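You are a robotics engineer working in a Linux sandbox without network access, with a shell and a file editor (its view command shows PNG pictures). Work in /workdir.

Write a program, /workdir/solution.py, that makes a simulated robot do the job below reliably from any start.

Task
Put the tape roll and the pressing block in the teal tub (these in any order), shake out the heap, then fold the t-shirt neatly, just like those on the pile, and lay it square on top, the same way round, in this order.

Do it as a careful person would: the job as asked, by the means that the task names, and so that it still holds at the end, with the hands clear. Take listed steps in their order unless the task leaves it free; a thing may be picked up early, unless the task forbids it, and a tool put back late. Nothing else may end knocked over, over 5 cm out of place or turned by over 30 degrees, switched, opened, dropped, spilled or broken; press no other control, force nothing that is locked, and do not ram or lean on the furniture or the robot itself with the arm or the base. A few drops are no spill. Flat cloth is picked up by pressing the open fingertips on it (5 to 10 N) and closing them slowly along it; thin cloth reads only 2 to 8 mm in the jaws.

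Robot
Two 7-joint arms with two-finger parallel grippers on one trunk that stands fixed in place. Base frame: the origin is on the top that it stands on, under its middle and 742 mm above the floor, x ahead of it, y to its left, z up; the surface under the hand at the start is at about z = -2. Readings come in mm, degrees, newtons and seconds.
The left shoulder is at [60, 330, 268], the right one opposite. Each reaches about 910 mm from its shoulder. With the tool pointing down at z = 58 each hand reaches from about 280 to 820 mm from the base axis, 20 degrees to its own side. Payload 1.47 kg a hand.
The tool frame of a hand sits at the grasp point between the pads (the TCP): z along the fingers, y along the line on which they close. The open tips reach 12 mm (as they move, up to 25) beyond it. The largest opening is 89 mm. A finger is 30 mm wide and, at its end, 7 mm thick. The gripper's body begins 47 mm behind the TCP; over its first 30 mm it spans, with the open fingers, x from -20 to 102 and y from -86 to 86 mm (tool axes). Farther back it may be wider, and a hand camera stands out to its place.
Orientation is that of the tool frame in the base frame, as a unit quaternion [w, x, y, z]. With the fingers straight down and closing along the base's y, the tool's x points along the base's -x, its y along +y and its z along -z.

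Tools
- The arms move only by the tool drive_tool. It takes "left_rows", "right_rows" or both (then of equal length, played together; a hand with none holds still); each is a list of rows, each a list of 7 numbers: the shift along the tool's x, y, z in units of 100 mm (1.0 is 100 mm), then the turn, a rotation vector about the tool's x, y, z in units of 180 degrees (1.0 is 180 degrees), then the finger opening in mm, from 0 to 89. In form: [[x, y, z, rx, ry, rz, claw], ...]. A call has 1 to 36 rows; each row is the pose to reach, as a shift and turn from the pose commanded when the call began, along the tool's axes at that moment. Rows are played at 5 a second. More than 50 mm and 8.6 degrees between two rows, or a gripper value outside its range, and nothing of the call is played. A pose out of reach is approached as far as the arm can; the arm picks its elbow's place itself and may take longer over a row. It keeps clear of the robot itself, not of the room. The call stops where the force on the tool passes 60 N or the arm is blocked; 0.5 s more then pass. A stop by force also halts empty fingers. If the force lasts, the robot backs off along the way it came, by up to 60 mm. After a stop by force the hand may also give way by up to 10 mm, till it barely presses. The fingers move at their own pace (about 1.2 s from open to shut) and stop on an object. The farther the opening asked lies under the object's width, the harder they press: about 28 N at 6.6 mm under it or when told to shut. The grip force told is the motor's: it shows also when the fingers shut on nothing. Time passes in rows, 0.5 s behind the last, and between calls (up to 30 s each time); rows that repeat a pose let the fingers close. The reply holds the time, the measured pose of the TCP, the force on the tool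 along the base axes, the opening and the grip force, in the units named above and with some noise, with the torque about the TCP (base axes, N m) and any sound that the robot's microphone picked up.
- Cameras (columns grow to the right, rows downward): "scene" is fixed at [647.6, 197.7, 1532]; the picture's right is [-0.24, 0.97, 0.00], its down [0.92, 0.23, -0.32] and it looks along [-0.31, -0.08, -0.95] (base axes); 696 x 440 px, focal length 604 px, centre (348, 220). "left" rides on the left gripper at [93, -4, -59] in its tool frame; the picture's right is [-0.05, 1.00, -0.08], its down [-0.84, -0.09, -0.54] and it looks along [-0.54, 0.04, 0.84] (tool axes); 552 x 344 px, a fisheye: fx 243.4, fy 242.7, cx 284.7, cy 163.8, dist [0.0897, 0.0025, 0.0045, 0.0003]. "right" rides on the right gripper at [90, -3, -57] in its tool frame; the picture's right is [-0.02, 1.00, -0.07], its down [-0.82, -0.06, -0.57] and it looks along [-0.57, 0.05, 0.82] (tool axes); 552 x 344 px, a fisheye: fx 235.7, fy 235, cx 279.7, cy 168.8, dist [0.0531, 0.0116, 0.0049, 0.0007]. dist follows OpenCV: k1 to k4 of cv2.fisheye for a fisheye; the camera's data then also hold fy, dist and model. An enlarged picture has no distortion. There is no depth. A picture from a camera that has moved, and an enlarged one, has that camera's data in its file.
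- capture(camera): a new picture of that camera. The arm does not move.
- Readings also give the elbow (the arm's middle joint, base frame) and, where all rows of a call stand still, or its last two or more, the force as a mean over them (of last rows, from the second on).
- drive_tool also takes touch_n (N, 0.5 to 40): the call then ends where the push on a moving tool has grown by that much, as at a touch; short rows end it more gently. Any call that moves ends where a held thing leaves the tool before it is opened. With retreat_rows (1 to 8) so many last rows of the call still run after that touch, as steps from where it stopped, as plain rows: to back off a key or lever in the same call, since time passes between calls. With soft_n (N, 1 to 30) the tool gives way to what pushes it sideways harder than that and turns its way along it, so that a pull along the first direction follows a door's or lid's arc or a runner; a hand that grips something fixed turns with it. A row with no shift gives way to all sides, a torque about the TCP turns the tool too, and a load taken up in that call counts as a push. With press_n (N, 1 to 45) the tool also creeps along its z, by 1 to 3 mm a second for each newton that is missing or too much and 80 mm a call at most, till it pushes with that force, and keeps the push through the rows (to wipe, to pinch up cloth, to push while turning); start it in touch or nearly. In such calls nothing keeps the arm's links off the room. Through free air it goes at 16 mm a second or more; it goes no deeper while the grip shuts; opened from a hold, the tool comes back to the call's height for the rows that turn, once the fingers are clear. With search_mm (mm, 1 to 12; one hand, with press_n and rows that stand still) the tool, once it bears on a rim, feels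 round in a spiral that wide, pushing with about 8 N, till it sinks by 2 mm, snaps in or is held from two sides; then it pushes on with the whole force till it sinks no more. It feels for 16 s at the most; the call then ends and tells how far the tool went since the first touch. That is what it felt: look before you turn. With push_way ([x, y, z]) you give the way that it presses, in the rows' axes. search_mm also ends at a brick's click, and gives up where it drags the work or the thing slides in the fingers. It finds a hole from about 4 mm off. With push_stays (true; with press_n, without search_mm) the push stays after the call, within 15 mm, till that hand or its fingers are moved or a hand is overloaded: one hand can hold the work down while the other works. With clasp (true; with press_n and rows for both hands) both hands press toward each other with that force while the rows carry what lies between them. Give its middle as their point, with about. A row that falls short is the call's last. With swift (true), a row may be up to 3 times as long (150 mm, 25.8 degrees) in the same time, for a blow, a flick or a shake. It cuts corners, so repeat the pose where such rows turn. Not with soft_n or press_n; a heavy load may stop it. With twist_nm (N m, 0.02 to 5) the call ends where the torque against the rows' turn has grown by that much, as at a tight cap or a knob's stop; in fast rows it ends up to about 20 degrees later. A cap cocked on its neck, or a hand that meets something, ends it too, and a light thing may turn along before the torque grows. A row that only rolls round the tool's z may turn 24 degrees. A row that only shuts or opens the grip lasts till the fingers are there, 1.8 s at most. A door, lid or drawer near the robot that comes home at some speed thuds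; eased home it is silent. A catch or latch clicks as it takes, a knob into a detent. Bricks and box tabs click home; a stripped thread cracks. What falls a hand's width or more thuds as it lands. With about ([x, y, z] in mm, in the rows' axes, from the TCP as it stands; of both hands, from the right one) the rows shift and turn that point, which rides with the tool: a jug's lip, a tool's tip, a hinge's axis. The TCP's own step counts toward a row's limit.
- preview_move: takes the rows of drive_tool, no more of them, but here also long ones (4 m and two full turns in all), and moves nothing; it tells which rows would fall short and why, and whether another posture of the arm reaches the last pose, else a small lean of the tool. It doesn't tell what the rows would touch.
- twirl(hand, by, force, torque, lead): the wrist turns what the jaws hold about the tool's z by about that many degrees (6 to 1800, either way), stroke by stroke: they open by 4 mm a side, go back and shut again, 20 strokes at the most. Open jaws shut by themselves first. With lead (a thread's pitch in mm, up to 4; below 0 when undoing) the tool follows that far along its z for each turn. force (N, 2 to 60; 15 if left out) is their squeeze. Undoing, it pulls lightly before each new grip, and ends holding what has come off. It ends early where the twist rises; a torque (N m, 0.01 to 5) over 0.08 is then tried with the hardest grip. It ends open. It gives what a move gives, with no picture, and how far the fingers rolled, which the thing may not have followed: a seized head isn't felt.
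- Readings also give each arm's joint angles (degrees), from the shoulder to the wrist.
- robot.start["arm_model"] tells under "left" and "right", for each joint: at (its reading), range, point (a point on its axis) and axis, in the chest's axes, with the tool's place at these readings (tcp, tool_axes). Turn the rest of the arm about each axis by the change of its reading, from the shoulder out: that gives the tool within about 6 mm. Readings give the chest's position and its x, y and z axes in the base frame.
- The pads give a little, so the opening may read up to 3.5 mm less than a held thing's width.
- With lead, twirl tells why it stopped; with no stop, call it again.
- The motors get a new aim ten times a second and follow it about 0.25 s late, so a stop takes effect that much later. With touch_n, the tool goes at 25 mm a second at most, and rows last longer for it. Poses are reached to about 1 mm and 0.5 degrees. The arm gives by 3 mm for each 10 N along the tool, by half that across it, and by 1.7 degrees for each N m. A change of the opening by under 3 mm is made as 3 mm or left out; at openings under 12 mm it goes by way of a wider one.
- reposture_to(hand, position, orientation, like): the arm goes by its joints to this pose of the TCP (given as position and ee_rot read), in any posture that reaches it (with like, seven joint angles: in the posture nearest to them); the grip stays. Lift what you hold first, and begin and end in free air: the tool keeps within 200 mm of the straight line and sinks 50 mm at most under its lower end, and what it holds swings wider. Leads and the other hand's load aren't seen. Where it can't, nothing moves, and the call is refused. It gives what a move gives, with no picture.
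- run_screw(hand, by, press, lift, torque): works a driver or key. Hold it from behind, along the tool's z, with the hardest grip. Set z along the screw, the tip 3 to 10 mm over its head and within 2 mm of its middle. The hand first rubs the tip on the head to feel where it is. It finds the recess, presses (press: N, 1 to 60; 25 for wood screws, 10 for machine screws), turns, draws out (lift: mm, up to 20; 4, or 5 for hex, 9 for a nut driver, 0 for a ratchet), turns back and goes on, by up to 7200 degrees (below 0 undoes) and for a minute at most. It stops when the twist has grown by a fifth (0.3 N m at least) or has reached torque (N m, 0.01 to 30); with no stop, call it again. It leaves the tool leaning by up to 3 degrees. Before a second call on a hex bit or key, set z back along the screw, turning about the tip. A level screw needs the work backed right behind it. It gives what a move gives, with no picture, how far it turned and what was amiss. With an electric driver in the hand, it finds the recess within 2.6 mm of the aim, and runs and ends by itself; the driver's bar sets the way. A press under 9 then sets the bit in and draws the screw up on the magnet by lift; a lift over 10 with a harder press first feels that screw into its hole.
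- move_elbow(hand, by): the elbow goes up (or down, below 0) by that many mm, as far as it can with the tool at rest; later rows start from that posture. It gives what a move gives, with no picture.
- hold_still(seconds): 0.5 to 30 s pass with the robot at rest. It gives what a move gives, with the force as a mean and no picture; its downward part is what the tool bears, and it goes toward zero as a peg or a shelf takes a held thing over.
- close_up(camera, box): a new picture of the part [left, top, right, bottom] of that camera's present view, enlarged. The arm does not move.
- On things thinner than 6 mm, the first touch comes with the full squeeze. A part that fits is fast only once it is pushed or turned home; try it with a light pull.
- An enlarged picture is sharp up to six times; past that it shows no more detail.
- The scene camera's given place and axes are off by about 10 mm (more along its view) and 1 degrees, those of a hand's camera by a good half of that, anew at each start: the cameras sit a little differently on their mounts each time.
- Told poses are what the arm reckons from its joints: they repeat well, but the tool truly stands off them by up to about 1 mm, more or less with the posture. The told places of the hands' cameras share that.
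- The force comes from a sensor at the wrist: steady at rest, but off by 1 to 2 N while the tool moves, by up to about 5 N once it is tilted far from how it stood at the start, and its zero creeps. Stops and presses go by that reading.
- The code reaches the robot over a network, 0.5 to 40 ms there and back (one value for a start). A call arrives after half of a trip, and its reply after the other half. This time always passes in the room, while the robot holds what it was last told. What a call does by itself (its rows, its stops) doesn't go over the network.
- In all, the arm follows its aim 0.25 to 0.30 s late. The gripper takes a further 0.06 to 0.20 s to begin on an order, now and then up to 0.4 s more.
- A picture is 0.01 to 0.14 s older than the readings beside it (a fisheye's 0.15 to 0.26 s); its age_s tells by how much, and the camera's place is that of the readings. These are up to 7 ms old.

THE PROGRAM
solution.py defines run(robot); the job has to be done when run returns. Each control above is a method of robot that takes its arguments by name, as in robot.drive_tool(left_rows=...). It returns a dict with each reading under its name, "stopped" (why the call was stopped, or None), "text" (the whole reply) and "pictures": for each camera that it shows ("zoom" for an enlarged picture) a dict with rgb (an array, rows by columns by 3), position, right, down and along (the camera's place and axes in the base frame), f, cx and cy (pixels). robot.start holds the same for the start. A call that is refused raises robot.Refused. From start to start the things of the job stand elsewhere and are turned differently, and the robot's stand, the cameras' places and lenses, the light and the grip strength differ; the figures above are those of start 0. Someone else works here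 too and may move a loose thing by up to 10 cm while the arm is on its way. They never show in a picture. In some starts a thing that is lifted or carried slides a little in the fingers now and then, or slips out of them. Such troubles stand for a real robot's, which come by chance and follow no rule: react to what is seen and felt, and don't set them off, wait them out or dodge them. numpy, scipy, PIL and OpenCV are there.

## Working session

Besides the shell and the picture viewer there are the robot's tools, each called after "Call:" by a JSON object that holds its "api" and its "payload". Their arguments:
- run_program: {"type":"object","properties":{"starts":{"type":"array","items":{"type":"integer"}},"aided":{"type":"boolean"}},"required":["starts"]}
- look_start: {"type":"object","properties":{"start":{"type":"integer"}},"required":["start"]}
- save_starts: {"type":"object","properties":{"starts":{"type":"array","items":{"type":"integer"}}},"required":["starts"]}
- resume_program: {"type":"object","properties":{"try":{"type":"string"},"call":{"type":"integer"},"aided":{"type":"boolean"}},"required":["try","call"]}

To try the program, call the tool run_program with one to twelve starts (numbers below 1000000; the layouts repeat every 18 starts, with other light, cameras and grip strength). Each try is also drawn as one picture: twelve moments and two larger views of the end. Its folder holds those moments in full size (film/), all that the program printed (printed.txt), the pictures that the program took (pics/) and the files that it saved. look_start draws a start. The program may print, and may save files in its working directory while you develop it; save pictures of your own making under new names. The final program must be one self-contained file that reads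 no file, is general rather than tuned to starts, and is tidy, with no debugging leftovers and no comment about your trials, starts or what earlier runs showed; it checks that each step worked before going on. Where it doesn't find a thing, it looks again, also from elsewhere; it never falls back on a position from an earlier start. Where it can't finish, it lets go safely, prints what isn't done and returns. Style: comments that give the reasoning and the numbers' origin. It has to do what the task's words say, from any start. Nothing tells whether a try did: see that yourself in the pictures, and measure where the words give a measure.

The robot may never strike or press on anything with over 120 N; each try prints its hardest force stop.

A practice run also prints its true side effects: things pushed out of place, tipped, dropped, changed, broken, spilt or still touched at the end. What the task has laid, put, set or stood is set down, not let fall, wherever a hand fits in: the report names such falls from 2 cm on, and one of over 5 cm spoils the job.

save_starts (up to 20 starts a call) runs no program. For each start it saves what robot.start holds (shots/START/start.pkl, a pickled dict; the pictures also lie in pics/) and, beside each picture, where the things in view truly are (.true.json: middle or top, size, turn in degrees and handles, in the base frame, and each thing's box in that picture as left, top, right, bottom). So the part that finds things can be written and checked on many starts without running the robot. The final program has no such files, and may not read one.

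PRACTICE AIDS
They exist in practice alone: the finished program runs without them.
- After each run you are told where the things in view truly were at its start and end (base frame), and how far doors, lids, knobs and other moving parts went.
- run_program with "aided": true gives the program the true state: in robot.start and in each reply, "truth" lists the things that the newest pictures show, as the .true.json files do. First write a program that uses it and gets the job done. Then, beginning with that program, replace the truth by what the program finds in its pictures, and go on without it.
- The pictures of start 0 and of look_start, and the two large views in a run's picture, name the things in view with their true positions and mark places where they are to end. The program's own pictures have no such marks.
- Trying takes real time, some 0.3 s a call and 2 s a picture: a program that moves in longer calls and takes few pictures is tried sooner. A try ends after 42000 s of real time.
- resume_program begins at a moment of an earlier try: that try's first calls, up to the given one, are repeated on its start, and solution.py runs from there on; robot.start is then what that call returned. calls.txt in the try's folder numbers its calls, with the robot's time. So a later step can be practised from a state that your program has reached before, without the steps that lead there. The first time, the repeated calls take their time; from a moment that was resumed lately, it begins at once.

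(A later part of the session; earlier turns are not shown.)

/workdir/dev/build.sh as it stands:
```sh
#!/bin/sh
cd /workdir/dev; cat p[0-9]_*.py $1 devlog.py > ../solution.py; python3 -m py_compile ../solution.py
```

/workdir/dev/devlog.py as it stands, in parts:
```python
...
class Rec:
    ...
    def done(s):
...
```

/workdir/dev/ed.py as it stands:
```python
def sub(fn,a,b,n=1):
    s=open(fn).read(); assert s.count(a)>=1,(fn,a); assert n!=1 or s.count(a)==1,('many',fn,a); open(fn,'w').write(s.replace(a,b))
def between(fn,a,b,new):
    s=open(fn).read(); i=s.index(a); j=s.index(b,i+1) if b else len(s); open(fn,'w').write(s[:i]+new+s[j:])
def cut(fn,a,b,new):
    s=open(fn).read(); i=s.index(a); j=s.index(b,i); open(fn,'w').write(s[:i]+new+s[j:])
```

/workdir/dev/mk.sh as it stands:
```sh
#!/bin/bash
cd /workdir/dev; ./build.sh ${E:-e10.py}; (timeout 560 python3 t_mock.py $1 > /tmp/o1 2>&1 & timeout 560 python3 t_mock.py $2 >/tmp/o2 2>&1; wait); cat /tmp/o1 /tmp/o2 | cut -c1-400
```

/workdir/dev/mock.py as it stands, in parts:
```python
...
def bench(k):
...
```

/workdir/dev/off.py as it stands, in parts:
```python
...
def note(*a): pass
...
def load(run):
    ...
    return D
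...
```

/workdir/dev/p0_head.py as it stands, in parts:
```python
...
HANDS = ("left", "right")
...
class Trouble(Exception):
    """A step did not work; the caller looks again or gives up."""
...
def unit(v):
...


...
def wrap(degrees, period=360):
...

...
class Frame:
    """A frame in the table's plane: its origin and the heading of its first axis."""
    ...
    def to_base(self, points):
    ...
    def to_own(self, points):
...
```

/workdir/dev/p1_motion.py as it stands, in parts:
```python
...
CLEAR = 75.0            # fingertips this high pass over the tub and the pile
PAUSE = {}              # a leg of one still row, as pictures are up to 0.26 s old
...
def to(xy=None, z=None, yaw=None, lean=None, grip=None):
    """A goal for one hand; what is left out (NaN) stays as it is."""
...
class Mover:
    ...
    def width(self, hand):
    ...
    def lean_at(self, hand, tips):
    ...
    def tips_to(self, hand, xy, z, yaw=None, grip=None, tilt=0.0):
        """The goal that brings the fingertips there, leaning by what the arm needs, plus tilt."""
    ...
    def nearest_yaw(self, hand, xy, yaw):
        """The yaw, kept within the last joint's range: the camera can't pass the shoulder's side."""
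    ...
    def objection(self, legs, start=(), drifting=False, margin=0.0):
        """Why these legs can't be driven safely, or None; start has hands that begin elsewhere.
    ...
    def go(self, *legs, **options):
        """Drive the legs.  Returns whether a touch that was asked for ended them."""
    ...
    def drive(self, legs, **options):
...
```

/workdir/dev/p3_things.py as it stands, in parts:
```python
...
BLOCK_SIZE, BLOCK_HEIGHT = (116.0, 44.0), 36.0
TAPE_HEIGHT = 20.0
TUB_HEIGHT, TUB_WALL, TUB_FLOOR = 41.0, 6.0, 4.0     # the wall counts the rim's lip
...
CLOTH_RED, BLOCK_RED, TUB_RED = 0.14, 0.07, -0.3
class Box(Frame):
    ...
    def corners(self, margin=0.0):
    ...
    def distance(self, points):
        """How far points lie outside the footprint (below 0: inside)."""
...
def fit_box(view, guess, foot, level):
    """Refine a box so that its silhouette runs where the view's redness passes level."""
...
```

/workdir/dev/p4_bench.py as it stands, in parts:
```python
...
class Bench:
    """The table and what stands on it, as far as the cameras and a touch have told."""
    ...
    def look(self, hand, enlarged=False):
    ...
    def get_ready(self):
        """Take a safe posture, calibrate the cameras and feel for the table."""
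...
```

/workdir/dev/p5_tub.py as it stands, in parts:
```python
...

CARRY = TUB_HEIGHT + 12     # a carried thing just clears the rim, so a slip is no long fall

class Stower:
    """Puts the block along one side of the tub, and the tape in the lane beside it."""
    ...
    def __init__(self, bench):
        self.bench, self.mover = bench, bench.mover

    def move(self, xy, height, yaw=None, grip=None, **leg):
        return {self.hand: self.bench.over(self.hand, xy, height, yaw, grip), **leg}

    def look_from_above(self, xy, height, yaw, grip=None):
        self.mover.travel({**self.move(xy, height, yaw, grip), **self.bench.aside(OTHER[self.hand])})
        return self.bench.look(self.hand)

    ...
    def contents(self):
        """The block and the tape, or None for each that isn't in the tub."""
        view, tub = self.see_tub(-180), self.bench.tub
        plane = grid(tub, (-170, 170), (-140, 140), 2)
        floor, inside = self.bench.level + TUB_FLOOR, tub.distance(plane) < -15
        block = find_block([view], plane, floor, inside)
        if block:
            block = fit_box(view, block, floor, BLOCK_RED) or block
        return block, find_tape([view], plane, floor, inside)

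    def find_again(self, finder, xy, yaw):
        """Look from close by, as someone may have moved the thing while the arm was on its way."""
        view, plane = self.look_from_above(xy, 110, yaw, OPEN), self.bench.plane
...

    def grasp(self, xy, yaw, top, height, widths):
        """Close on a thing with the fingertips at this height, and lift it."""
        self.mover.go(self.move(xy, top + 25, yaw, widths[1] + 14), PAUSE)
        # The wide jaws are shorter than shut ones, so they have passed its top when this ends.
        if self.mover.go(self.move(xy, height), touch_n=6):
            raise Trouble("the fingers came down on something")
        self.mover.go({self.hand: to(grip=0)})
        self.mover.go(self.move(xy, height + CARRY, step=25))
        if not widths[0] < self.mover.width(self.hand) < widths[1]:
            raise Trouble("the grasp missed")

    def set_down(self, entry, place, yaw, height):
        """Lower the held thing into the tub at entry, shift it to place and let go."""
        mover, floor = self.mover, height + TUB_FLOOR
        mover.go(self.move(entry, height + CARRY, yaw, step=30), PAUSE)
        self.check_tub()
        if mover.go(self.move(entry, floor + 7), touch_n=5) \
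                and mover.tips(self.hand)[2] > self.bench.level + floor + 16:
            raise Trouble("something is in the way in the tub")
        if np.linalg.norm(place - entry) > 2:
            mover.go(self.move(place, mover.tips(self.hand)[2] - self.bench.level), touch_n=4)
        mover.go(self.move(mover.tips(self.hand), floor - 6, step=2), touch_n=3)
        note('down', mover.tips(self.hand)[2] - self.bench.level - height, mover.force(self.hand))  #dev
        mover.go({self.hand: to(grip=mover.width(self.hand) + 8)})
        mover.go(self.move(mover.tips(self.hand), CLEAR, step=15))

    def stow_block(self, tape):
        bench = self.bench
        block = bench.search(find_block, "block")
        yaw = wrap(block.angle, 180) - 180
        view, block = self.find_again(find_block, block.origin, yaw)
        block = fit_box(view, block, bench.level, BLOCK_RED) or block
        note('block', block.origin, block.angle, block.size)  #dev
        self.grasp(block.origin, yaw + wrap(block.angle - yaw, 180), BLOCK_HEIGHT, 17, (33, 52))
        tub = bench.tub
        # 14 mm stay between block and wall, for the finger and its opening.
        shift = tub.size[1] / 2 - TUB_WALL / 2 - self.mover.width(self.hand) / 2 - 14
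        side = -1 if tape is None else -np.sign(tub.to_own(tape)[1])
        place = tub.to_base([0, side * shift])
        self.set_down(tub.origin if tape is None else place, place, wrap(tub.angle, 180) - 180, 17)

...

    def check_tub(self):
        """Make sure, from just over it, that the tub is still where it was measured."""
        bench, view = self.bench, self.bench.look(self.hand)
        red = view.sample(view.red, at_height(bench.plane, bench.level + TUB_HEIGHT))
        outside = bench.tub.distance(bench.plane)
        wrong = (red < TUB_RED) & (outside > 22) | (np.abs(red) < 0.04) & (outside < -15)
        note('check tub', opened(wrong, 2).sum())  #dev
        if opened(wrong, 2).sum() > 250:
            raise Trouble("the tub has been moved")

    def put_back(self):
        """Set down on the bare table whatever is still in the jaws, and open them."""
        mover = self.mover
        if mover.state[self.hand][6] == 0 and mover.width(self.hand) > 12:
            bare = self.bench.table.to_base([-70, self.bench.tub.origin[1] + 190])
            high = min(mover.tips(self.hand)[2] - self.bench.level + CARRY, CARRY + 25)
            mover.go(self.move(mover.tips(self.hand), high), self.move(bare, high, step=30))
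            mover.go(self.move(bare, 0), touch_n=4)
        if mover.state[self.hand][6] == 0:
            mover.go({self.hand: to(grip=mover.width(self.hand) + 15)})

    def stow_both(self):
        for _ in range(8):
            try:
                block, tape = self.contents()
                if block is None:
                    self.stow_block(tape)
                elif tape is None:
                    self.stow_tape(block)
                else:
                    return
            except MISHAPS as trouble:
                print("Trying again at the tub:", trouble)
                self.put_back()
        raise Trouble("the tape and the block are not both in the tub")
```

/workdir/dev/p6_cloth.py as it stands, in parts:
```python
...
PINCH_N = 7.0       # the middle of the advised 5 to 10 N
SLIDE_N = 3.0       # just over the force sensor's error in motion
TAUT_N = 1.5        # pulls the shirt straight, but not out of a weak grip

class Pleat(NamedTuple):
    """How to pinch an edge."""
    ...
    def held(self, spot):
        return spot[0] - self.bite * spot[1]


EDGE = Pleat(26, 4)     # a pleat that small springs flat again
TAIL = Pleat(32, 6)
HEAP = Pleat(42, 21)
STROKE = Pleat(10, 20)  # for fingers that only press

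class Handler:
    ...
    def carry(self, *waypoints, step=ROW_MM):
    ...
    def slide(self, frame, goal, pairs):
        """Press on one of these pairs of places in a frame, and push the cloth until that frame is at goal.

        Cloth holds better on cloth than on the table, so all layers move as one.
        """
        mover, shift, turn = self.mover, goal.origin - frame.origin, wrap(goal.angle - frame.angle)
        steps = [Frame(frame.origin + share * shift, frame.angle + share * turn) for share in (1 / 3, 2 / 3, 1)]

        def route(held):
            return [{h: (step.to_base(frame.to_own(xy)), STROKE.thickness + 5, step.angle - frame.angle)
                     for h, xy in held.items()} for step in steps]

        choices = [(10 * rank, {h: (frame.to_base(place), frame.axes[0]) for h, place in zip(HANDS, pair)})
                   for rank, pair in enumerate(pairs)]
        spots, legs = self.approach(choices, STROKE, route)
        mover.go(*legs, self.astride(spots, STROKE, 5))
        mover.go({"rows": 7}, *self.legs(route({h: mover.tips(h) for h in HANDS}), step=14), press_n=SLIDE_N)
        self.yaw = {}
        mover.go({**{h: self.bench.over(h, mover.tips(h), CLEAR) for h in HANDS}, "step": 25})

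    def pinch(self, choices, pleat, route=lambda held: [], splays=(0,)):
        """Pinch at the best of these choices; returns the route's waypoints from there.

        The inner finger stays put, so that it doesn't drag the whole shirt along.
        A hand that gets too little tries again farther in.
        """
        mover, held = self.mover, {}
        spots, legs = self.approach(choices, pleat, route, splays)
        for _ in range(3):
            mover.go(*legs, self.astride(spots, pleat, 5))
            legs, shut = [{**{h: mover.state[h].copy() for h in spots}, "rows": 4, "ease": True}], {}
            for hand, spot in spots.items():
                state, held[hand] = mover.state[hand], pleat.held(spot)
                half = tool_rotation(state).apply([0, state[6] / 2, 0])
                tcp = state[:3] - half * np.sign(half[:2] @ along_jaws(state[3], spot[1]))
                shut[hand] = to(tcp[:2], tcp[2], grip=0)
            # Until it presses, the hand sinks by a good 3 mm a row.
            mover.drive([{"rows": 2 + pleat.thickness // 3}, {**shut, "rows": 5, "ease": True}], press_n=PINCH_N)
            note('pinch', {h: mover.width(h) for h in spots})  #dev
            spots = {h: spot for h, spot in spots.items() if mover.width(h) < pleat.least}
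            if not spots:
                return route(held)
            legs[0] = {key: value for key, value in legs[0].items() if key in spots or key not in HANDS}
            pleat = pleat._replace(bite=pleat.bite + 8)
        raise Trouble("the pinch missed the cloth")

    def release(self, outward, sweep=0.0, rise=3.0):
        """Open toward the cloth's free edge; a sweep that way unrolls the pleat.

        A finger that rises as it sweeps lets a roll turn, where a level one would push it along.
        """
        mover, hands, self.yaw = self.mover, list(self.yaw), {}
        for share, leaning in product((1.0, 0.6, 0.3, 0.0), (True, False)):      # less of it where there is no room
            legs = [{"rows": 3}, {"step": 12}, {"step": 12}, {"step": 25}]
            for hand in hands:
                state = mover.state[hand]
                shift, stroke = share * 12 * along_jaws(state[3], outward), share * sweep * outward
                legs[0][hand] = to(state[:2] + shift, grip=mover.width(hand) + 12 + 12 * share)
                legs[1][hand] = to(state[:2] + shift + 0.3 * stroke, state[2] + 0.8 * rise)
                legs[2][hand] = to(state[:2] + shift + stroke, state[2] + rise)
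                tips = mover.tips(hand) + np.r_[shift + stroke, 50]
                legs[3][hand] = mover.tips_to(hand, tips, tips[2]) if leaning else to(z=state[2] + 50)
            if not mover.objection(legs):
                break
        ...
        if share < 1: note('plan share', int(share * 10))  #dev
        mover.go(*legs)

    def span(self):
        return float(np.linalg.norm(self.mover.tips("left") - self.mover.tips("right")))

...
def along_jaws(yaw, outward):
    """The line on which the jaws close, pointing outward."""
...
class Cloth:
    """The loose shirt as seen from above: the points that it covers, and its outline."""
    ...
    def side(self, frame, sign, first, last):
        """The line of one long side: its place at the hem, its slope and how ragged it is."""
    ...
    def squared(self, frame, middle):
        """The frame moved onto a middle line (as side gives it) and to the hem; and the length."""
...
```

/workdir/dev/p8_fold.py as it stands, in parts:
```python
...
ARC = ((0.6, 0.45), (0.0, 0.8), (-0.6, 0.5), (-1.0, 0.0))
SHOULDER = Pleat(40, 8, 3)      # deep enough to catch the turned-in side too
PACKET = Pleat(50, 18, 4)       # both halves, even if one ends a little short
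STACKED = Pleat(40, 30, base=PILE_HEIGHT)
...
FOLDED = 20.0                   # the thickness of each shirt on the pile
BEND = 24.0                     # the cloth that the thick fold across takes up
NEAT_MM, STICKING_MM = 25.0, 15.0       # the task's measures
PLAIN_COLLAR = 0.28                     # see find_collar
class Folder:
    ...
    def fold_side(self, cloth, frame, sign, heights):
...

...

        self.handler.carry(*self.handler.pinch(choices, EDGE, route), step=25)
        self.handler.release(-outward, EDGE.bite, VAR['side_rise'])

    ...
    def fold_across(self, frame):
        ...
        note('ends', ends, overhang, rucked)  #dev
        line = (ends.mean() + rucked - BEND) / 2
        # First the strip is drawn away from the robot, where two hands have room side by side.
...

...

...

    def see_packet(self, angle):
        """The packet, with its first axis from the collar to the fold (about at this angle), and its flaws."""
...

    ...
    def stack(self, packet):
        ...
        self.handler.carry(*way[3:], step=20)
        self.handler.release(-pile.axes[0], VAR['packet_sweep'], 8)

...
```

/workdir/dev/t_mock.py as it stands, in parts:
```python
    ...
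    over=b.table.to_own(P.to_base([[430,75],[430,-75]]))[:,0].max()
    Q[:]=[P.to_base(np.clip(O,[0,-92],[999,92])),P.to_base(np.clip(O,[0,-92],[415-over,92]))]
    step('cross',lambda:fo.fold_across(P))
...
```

```bash
cd /workdir/dev && mkdir -p old/b017 && cp p[0-9]*.py old/b017/ && python3 - <<'E'
from ed import *
cut('p6_cloth.py',"        for share, leaning in product((1.0, 0.6, 0.3, 0.0)","    def span(self)",'''        for share, leaning in product((1.0, 0.6, 0.3, 0.0), (False, True)):      # less of it where there is no room
            legs = [{"rows": 3}, {"step": 12}, {"step": 12}, {"step": 25}]
            for hand in hands:
                state, tips = mover.state[hand], mover.tips(hand)
                for leg, (stroke, up) in zip(legs, ((0, 0), (0.3, 0.8 * rise), (1, rise), (1, 50))):
                    there = tips + np.r_[share * (12 * along_jaws(state[3], outward) + stroke * sweep * outward), up]
                    tilt = state[4:6] - mover.lean_at(hand, tips if leaning else there)
                    goal = leg[hand] = mover.tips_to(hand, there, there[2], None, mover.width(hand) + 24, tilt)
                    goal[3] = mover.nearest_yaw(hand, goal, state[3])
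            if not mover.objection(legs):
                break
            note('plan X', share*10, leaning, mover.objection(legs).replace(' [','(').replace('array',''))  #dev
        if share < 1: note('plan share', int(share * 10))  #dev
        mover.go(*legs)

''')
sub('p6_cloth.py',"SLIDE_N = 3.0       # just over the force sensor's error in motion\n","")
sub('p6_cloth.py','''mover.go({"rows": 7}, *self.legs(route({h: mover.tips(h) for h in HANDS}), step=14), press_n=SLIDE_N)''','''mover.go(STROKE.sinking(), *self.legs(route({h: mover.tips(h) for h in HANDS}), step=10), press_n=PINCH_N)''')
sub('p6_cloth.py','''            # Until it presses, the hand sinks by a good 3 mm a row.
            mover.drive([{"rows": 2 + pleat.thickness // 3}, {**shut''','''            mover.drive([pleat.sinking(), {**shut''')
sub('p6_cloth.py','''        return spot[0] - self.bite * spot[1]
''','''        return spot[0] - self.bite * spot[1]

    def sinking(self):
        """The still leg in which a hand comes to press: it sinks by a good 3 mm a row."""
        return {"rows": 2 + self.thickness // 3}
''')
sub('p6_cloth.py',"STROKE = Pleat(10, 20)","STROKE = Pleat(10, 18)")
sub('p6_cloth.py',"pleat._replace(bite=pleat.bite + 8)","pleat._replace(bite=pleat.bite + 8, least=max(pleat.least - 0.7, 1))")
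sub('p8_fold.py',"VAR['side_rise']","rise=12")
sub('p8_fold.py',"VAR['packet_sweep'], 8","22, rise=8")
sub('p8_fold.py',"PACKET = Pleat(50, 18, 4)       # both halves, even if one ends a little short","PACKET = Pleat(50, 18, 5.4)     # both halves read 6 mm or more, the upper one alone under 5")
sub('p8_fold.py',"BEND = 24.0                     # the cloth that the thick fold across takes up\n","")
cut('p8_fold.py',"        line = (ends.mean() + rucked - BEND) / 2","    def see_packet",'''        line = (ends.mean() + rucked) / 2
        radii = ends + rucked - SHOULDER.bite - line

        def path(strip, points):
            return [{h: (strip.to_base([line + across * radius, place]), max(20 + up * radius, 30), 0)
                     for h, place, radius in zip(HANDS, places, radii)} for across, up in points]

        # First the strip is drawn away from the robot, where two hands have room side by side.
        ahead = Frame(frame.to_base([np.clip(230 - frame.origin[0], 0, 200), 0]), frame.angle)
        spots = {h: (frame.to_base(spot), frame.axes[0]) for h, spot in zip(HANDS, zip(ends, places))}
        way = self.handler.pinch([(0, spots)], SHOULDER, lambda held: path(ahead, [(1.1, 0.1), *ARC]))
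        self.handler.carry(*way[:3], step=25)
        lower = self.see_lower_half(ahead)
        self.handler.carry(*path(lower, ARC[2:]), step=25)
        self.handler.release(-lower.axes[0], 30, rise=5)    # a higher sweep leaves the collar standing
        return lower.angle

    def see_lower_half(self, expected):
        """The strip's frame as seen from the top of the fold; it lags and swerves when it is drawn."""
        self.mover.go(PAUSE)
        cloth = Cloth(self.bench, [self.bench.look(h) for h in HANDS], 6)
        frame, _ = cloth.squared(expected, np.mean([cloth.side(expected, sign, 35, 135) for sign in (1, -1)], axis=0))
        note('lower', expected.to_own(frame.origin), frame.angle - expected.angle, frame.origin)  #dev
        if np.linalg.norm(frame.origin - expected.origin) > 60:
            raise Trouble("the strip has not come along")
        return frame

''')
sub('p5_tub.py',"CARRY = TUB_HEIGHT + 12     # a carried thing just clears the rim, so a slip is no long fall","CARRY = TUB_HEIGHT + 8      # a carried thing just clears the rim, so a slip is no long fall")
E
cat > e11.py <<'E'
LIMIT=10000
E
sed -i 's/e10.py/e11.py/' mk.sh
sed -i "s/P.to_base(np.clip(O,\[0,-92\],\[415-over,92\]))\]/*[P.to_base(np.clip(O,[0,-92],[415-over,92]))]*int(over>8),rect(Frame(P.to_base([220-P.origin[0],8]),P.angle),0,210,184)]/" t_mock.py
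ONLY="cross stack" ./mk.sh "0 1 2 3 4 5 6 7 8" "9 10 11 12 13 14 15 16 17"; python3 - <<'E'
import pickle,numpy as np
L=pickle.load(open('/workdir/dev/layouts.pkl','rb'))
print([ (round(L[k][2]['teal tub']['top'][2]-L[k][2]['tape roll']['foot_top_z'][0])) for k in range(18) if 'tape roll' in L[k][2]]); print(L[0][2]['teal tub'],L[0][2]['tape roll'],[v for n,v in L[0][2].items() if 'block' in n])
E
```

```text
0 cpu 2 t 72 cloth 24 [110.   0.] -12.0 0 2{258,-282} 2{258,-282} 2{258,-282} 2{258,-282}
1 cpu 44 t 72 cloth 24 [150.  10.] -16.0 0 2{254,-286} 41{272,-248} 55{-29,-229} 96{-10,-190} swivel38.0 2{254,-286} 41{272,-248} 41{272,-248}
2 cpu 2 t 71 cloth 24 [110. -20.] 4.0 0 2{274,-266} 2{274,-266} 2{274,-266} 2{274,-266}
3 cpu 1 t 60 cloth 23 [130. -10.] -16.0 0 2{254,-286} 2{254,-286} 2{254,-286}
4 cpu 2 t 60 cloth 23 [130. -10.] -16.0 0 2{254,-286} 2{254,-286} 2{254,-286} X10.0Falsebackwalltoocloseat(([254.,294.,88.,296.]),([312.,174.,88.,-244.])]
5 cpu 6 t 71 cloth 22 [110. -10.] -16.0 0 2{254,-286} 119{244,-76}10 119{244,-76}10 119{233,-87}10 215{231,31}10 186{220,30}10 26{208,28}10 26{197,17}10 swivel-46.0 2{254,-286} 26{208,28}10 26{208,28}10
6 cpu 2 t 60 cloth 23 [170. -10.] -12.0 0 2{258,-282} 2{258,-282} 2{258,-282}
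7 cpu 2 t 71 cloth 23 [120. -20.] -8.0 0 2{262,-278} 2{262,-278} 2{262,-278} 2{262,-278} X10.0Falsebackwalltoocloseat(([224.,333.,89.,278.]),([240.,200.,89.,-262.])]
8 cpu 2 t 60 cloth 23 [150. -10.] -8.0 0 2{262,-278} 2{262,-278} 2{262,-278}
9 cpu 2 t 60 cloth 23 [120.   0.] 0.0 0 2{270,-270} 2{270,-270} 2{270,-270} X10.0Falsebackwalltoocloseat(([210.,364.,110.,283.]),([235.,232.,110.,-257.])]
10 cpu 2 t 72 cloth 23 [110. -40.] -8.0 0 2{262,-278} 2{262,-278} 2{262,-278} 2{262,-278}
11 cpu 2 t 71 cloth 23 [110. -10.] -16.0 0 2{254,-286} 2{254,-286} 2{254,-286} 2{254,-286}
12 cpu 2 t 60 cloth 23 [130. -10.] 0.0 0 2{270,-270} 2{270,-270} 2{270,-270} X10.0Falsebackwalltoocloseat(([250.,344.,89.,295.]),([306.,222.,89.,-245.])]
13 cpu 2 t 60 cloth 23 [150. -10.] 0.0 0 2{270,-270} 12{280,-270} 12{280,-270}
14 cpu 2 t 72 cloth 24 [110. -10.] -4.0 0 2{266,-274} 2{266,-274} 2{266,-274} 2{266,-274}
15 cpu 54 t 61 cloth 23 [140. -10.] 8.0 0 2{278,-262} 119{68,-252}10 119{68,-252}10 119{69,-251}10 119{71,-249}10 119{72,-248}10 119{74,-246}10 119{75,-245}10 119{68,-252}10 X10.0Falsebackwalltoocloseat(([207.,424.,109.,75.]),([243.,277.,110.,-245.])]
16 cpu 2 t 72 cloth 23 [110. -10.] 0.0 0 2{270,-270} 2{270,-270} 2{270,-270} 2{270,-270}
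17 cpu 2 t 60 cloth 23 [150.   0.] -12.0 0 2{258,-282} 2{258,-282} 2{258,-282}
[4, 3, 5, 4, 4, 4, 4, 4, 4, 4, 3, 4, 4, 5, 4, 4, 4, 4]
{'name': 'teal tub', 'top': [356.0, -401.0, 2.0], 'size': [128.0, 174.0], 'yaw': 103.0} {'name': 'tape roll', 'centre': [441.0, -259.0, 7.0], 'size': [48.0, 48.0, 19.0], 'yaw': -97.0, 'tilt': 0, 'foot_top_z': [-2.0, 17.0], 'box': [29, 132, 52, 156]} [{'name': 'pressing block', 'centre': [417.0, -55.0, 16.0], 'size': [112.0, 43.0, 36.0], 'yaw': -136.0, 'tilt': 0, 'foot_top_z': [-2.0, 34.0], 'box': [71, 95, 136, 152]}]
```

```bash
cd /workdir/runs/017_start40; sed -n 22,62p log.txt | sed 's/ T .*//' | cut -c1-220; cat printed.txt | head; ls
```

```text
* #26 tape score 0.0
  #27 34.5|48 drive<reach l[425,189,254]F0,0,0 w0.0 r[424,-190,254]F0,0,0 w88.8  
  #28 40.0|54 take_posture<travel l[425,190,254]F0,0,0 w0.0 r[424,-190,254]F0,0,0 w88.8  
  #29 44.3|58 take_posture<travel l[425,190,254]F0,0,0 w0.0 r[425,-190,254]F0,0,0 w88.8  
  #30 45.9|59 drive<reach l[394,150,430]F1,0,0 w88.4 r[394,-150,430]F0,0,0 w88.8  
* #32 block score 1.0
  #33 48.2|64 drive<reach l[424,190,255]F0,0,0 w88.4 r[424,-190,254]F0,0,0 w88.8  
  #34 53.5|68 take_posture<travel l[424,190,254]F0,0,0 w88.4 r[425,-190,254]F0,0,0 w88.8  
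  #35 59.1|73 take_posture<travel l[425,190,254]F0,0,0 w88.4 r[425,-190,254]F0,0,0 w88.8  
  #36 61.0|75 drive<reach l[404,340,251]F0,0,0 w88.4 r[482,-21,131]F0,0,0 w88.8  
* #37 block score 0.9
* #37 block [486.1, -23.8] -51.9 [109.8, 41.9]
  #38 62.9|78 drive<grasp l[404,340,251]F0,0,0 w88.4 r[486,-24,82]F0,0,0 w66.0  
  #39 65.1|80 drive<grasp l[404,340,251]F0,0,0 w88.4 r[486,-24,51]F-1,-1,2 w66.4 stopped in row 1 (right hand): the force on the tool changed by as much as was asked; the commanded pose now l 
  #40 67.5|83 drive<reach l[424,190,254]F0,0,0 w88.4 r[424,-191,254]F0,0,0 w66.0  
  #41 69.3|84 take_posture<travel l[424,190,254]F0,0,0 w88.4 r[424,-190,254]F0,0,0 w66.0  
  #42 70.0|85 take_posture<travel l[424,190,254]F0,0,0 w88.4 r[424,-190,254]F0,0,0 w66.0  
  #43 72.0|86 drive<reach l[403,340,252]F0,0,0 w88.4 r[395,-402,222]F0,0,0 w66.0  
* #44 tub [395.5, -401.6] 8.6 [188.4, 138.7]
* #44 block score 0.4
* #44 tape score 0.0
  #45 74.0|89 drive<reach l[425,190,254]F0,0,0 w88.4 r[425,-190,254]F0,0,0 w66.0  
  #46 79.6|94 take_posture<travel l[425,190,254]F0,0,0 w88.4 r[425,-190,254]F0,0,0 w66.0  
  #47 83.9|97 take_posture<travel l[425,190,254]F0,0,0 w88.4 r[425,-190,254]F0,0,0 w66.0  
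  #48 85.4|99 drive<reach l[394,150,430]F1,0,0 w88.4 r[394,-150,430]F0,0,0 w88.8  
* #50 block score 1.0
  #51 87.8|104 drive<reach l[424,190,254]F0,0,0 w88.4 r[424,-190,254]F0,0,0 w88.8  
  #52 93.1|108 take_posture<travel l[424,190,254]F0,0,0 w88.4 r[425,-190,254]F0,0,0 w88.8  
  #53 98.7|113 take_posture<travel l[425,190,254]F0,0,0 w88.4 r[425,-190,254]F0,0,0 w88.8  
  #54 100.4|115 drive<reach l[404,341,252]F0,0,0 w88.4 r[489,-86,132]F0,0,0 w88.8  
* #55 block score 0.9
* #55 block [495.4, -89.9] -54.4 [109.4, 41.6]
  #56 102.2|118 drive<grasp l[404,340,252]F0,0,0 w88.4 r[495,-90,82]F0,0,0 w66.0  
  #57 104.5|119 drive<grasp l[404,340,252]F0,0,0 w88.4 r[495,-90,38]F0,0,0 w66.0  
  #58 106.4|122 drive<grasp l[404,340,252]F0,0,0 w88.4 r[495,-90,38]F0,0,1 w42.0  
  #59 107.6|123 drive<grasp l[404,340,252]F0,0,0 w88.4 r[495,-90,92]F0,0,-1 w42.0  
  #60 109.6|126 drive<set_down l[404,340,252]F0,0,0 w88.4 r[425,-309,92]F0,0,0 w12.4 stopped in row 8 (right hand): the held thing left the tool; the commanded pose is now the measured one 
  #61 111.5|128 drive<put_back l[404,340,252]F0,0,0 w88.4 r[493,-207,99]F0,0,0 w0.0  
  #62 114.8|132 drive<put_back l[404,340,251]F0,0,0 w88.4 r[493,-208,41]F0,0,0 w0.0 stopped in row 2 (right hand): the force on the tool changed by as much as was asked; the commanded pose now l 
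  #63 115.9|133 drive<put_back l[404,340,252]F0,0,0 w88.4 r[494,-208,42]F0,0,2 w14.8  
  #64 117.9|135 drive<reach l[425,190,254]F0,0,0 w88.4 r[424,-190,254]F0,0,0 w14.8  
Trying again at the tub: the fingers came down on something
Trying again at the tub: stopped in row 8 (right hand): the held thing left the tool; the commanded pose is now the measured one
Trying again at the tub: the fingers came down on something
Trying again at the tub: the fingers came down on something
Trying again at the tub: the fingers came down on something
Trying again at the tub: the fingers came down on something
Trying again at the tub: the fingers came down on something
Trying again at the tub: the fingers came down on something
Not done: tape roll and block into the tub; shirt shaken out, folded neatly and stacked (the tape and the block are not both in the tub)
calls.txt
film
film.png
log.pkl
log.txt
pics
printed.txt
solution.py
```

```bash
cd /workdir/dev && python3 - <<'E'
from ed import *
F='p5_tub.py'
sub(F,'''        self.bench, self.mover = bench, bench.mover
''','''        self.bench, self.mover = bench, bench.mover
        self.lifted = None      # the hand's state when it had just lifted what it holds
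''')
sub(F,'''    def look_from_above(self''','''    def height(self):
        return self.mover.tips(self.hand)[2] - self.bench.level

    def look_from_above(self''')
sub(F,'''            block = fit_box(view, block, floor, BLOCK_RED) or block
        return block, find_tape''','''            block = fit_box(view, block, floor, BLOCK_RED) or block
            note('block in', tub.to_own(block.origin), wrap(block.angle - tub.angle, 180), tub.distance(block.corners()).max())  #dev
            if tub.distance(block.corners()).max() > 0:     # it leans on the rim
                block = None
        return block, find_tape''')
cut(F,"    def grasp(self","    def set_down",'''    def grasp(self, xy, yaw, top, height, widths):
        """Close on a thing with the fingertips at this height, and lift it."""
        mover = self.mover
        mover.go(self.move(xy, top + 40, yaw, widths[1] + 14), PAUSE)
        if mover.go(self.move(xy, height), touch_n=6):
            # The thing may lie on the heap.  The jaws grow longer as they shut, so the hand backs off.
            height = self.height() + 9
            mover.go(self.move(xy, height))
        for leg in ({self.hand: to(grip=0)}, self.move(xy, height + CARRY, step=25)):
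            mover.go(leg)
            if not widths[0] < mover.width(self.hand) < widths[1]:
                raise Trouble("the grasp missed")
        self.lifted = mover.state[self.hand].copy()

    def draw_clear(self, block, yaw):
        """Press on the block and draw it away from the tub's wall, to make room for a finger."""
        mover, tub = self.mover, self.bench.tub
        away = unit(block.origin - tub.origin) * np.sign(tub.distance(block.origin) + TUB_WALL / 2)
        spot = block.origin - 6 * away      # pressed behind its middle, it doesn't tip over
        mover.go(self.move(spot, BLOCK_HEIGHT + 50, yaw, 0, rows=6))
        if not mover.go(self.move(spot, BLOCK_HEIGHT - 10, step=3), touch_n=3):
            raise Trouble("the block is no longer where it was")
        mover.go(self.move(spot + 45 * away, self.height(), step=3), press_n=5)
        mover.go(self.move(mover.tips(self.hand), CLEAR + 20))

''')
sub(F,'''        if mover.go(self.move(entry, floor + 7), touch_n=5) \\
                and mover.tips(self.hand)[2] > self.bench.level + floor + 16:''','''        if mover.go(self.move(entry, floor + 7), touch_n=5) and self.height() > floor + 16:''')
sub(F,"self.move(place, mover.tips(self.hand)[2] - self.bench.level)","self.move(place, self.height())")
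sub(F,"note('down', mover.tips(self.hand)[2] - self.bench.level - height,","note('down', self.height() - height,")
sub(F,'''        mover.go({self.hand: to(grip=mover.width(self.hand) + 8)})
''','''        self.lifted = None
        mover.go({self.hand: to(grip=mover.width(self.hand) + 8)})
''')
cut(F,"        self.grasp(block.origin, yaw + wrap","        # 14 mm stay",'''        tub, yaw = bench.tub, yaw + wrap(block.angle - yaw, 180)
        fingers = block.to_base(list(product((-15, 0, 15), (-44, -32, -20, 20, 32, 44))))
        if np.abs(tub.distance(fingers) + TUB_WALL / 2).min() < TUB_WALL:
            note('draw clear')  #dev
            self.draw_clear(block, yaw)
            return
        self.grasp(block.origin, yaw, BLOCK_HEIGHT, 17, (29, 52))
''')
cut(F,"        tub = bench.tub\n        side = -np.sign(tub.to_own(block.origin)[1])","    def check_tub",'''        place = bench.tub.to_base([0, np.mean(self.lane(block))])
        note('lane', self.lane(block))  #dev
        self.set_down(place, place, wrap(bench.tub.angle, 180) - 90, 2)

    def lane(self, block):
        """The two sides of the free lane beside the block, across the tub."""
        tub = self.bench.tub
        side = -np.sign(tub.to_own(block.origin)[1])
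        return side * np.array([(side * tub.to_own(block.corners())[:, 1]).max(), (tub.size[1] - TUB_WALL) / 2])

''')
cut(F,"    def put_back","                    self.stow_block(tape)",'''    def put_back(self):
        """Set whatever is still in the jaws down where it came from, and open them."""
        mover, hand = self.mover, self.hand
        if mover.state[hand][6] == 0:
            mover.go({"rows": 4})       # jaws that have lost their thing are still shutting
            if self.lifted is not None and mover.width(hand) > 12:
                mover.go({hand: to(z=self.lifted[2])}, {hand: self.lifted, "step": 30})
                mover.go(self.move(mover.tips(hand), 0), touch_n=4)
            mover.go({hand: to(grip=mover.width(hand) + 15)})
        self.lifted = None

    def stow_both(self):
        for _ in range(12):
            try:
                block, tape = self.contents()
                if block is None or tape is None and np.ptp(self.lane(block)) < TAPE_WIDTH + 8:
''')
sub('p3_things.py',"TAPE_HEIGHT = 20.0","TAPE_WIDTH, TAPE_HEIGHT = 50.0, 20.0")
E
cat > e12.py <<'E'
import random
LIMIT=1500
def run(robot):
    rnd=random.Random(str(robot.start['right_position'])+'b'); bench=Bench(robot); bench.get_ready(); st=Stower(bench); sd=Stower.set_down; done=set()
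    def set_down(s,entry,place,yaw,height):
        if height not in done:
            done.add(height); a=s.mover.tips('right')[:2]; y0=s.mover.state['right'][3]; d=rnd.uniform(-45,50) if height>5 else rnd.uniform(-25,35)
            k=np.linspace(0,1,101); k=k[np.abs(bench.tub.distance(a+k[:,None]*(entry-a))-d).argmin()]
            s.mover.go(s.move(a+k*(entry-a),height+CARRY,y0+k*(yaw-y0),step=30)); s.mover.go({'right':to(grip=75)}); s.mover.go(s.move(s.mover.tips('right'),130)); s.mover.go({'right':to(grip=0)})
            bench.look('right'); t=robot.things['pressing block' if height>5 else 'tape roll']; note('DROPPED',round(d),bench.tub.to_own(t['centre']),t['foot_top_z'],t['tilt'])
            raise Trouble('test')
        return sd(s,entry,place,yaw,height)
    Stower.set_down=set_down
    try: st.stow_both()
    finally:
        for n in ('pressing block','tape roll'): t=robot.things[n]; note('END',bench.tub.to_own(t['centre']),t['foot_top_z'],t['tilt'])
E
./build.sh e12.py; sed -n 1,400p p5_tub.py | sed -n 48,175p | grep -c .
```

```text
116
```

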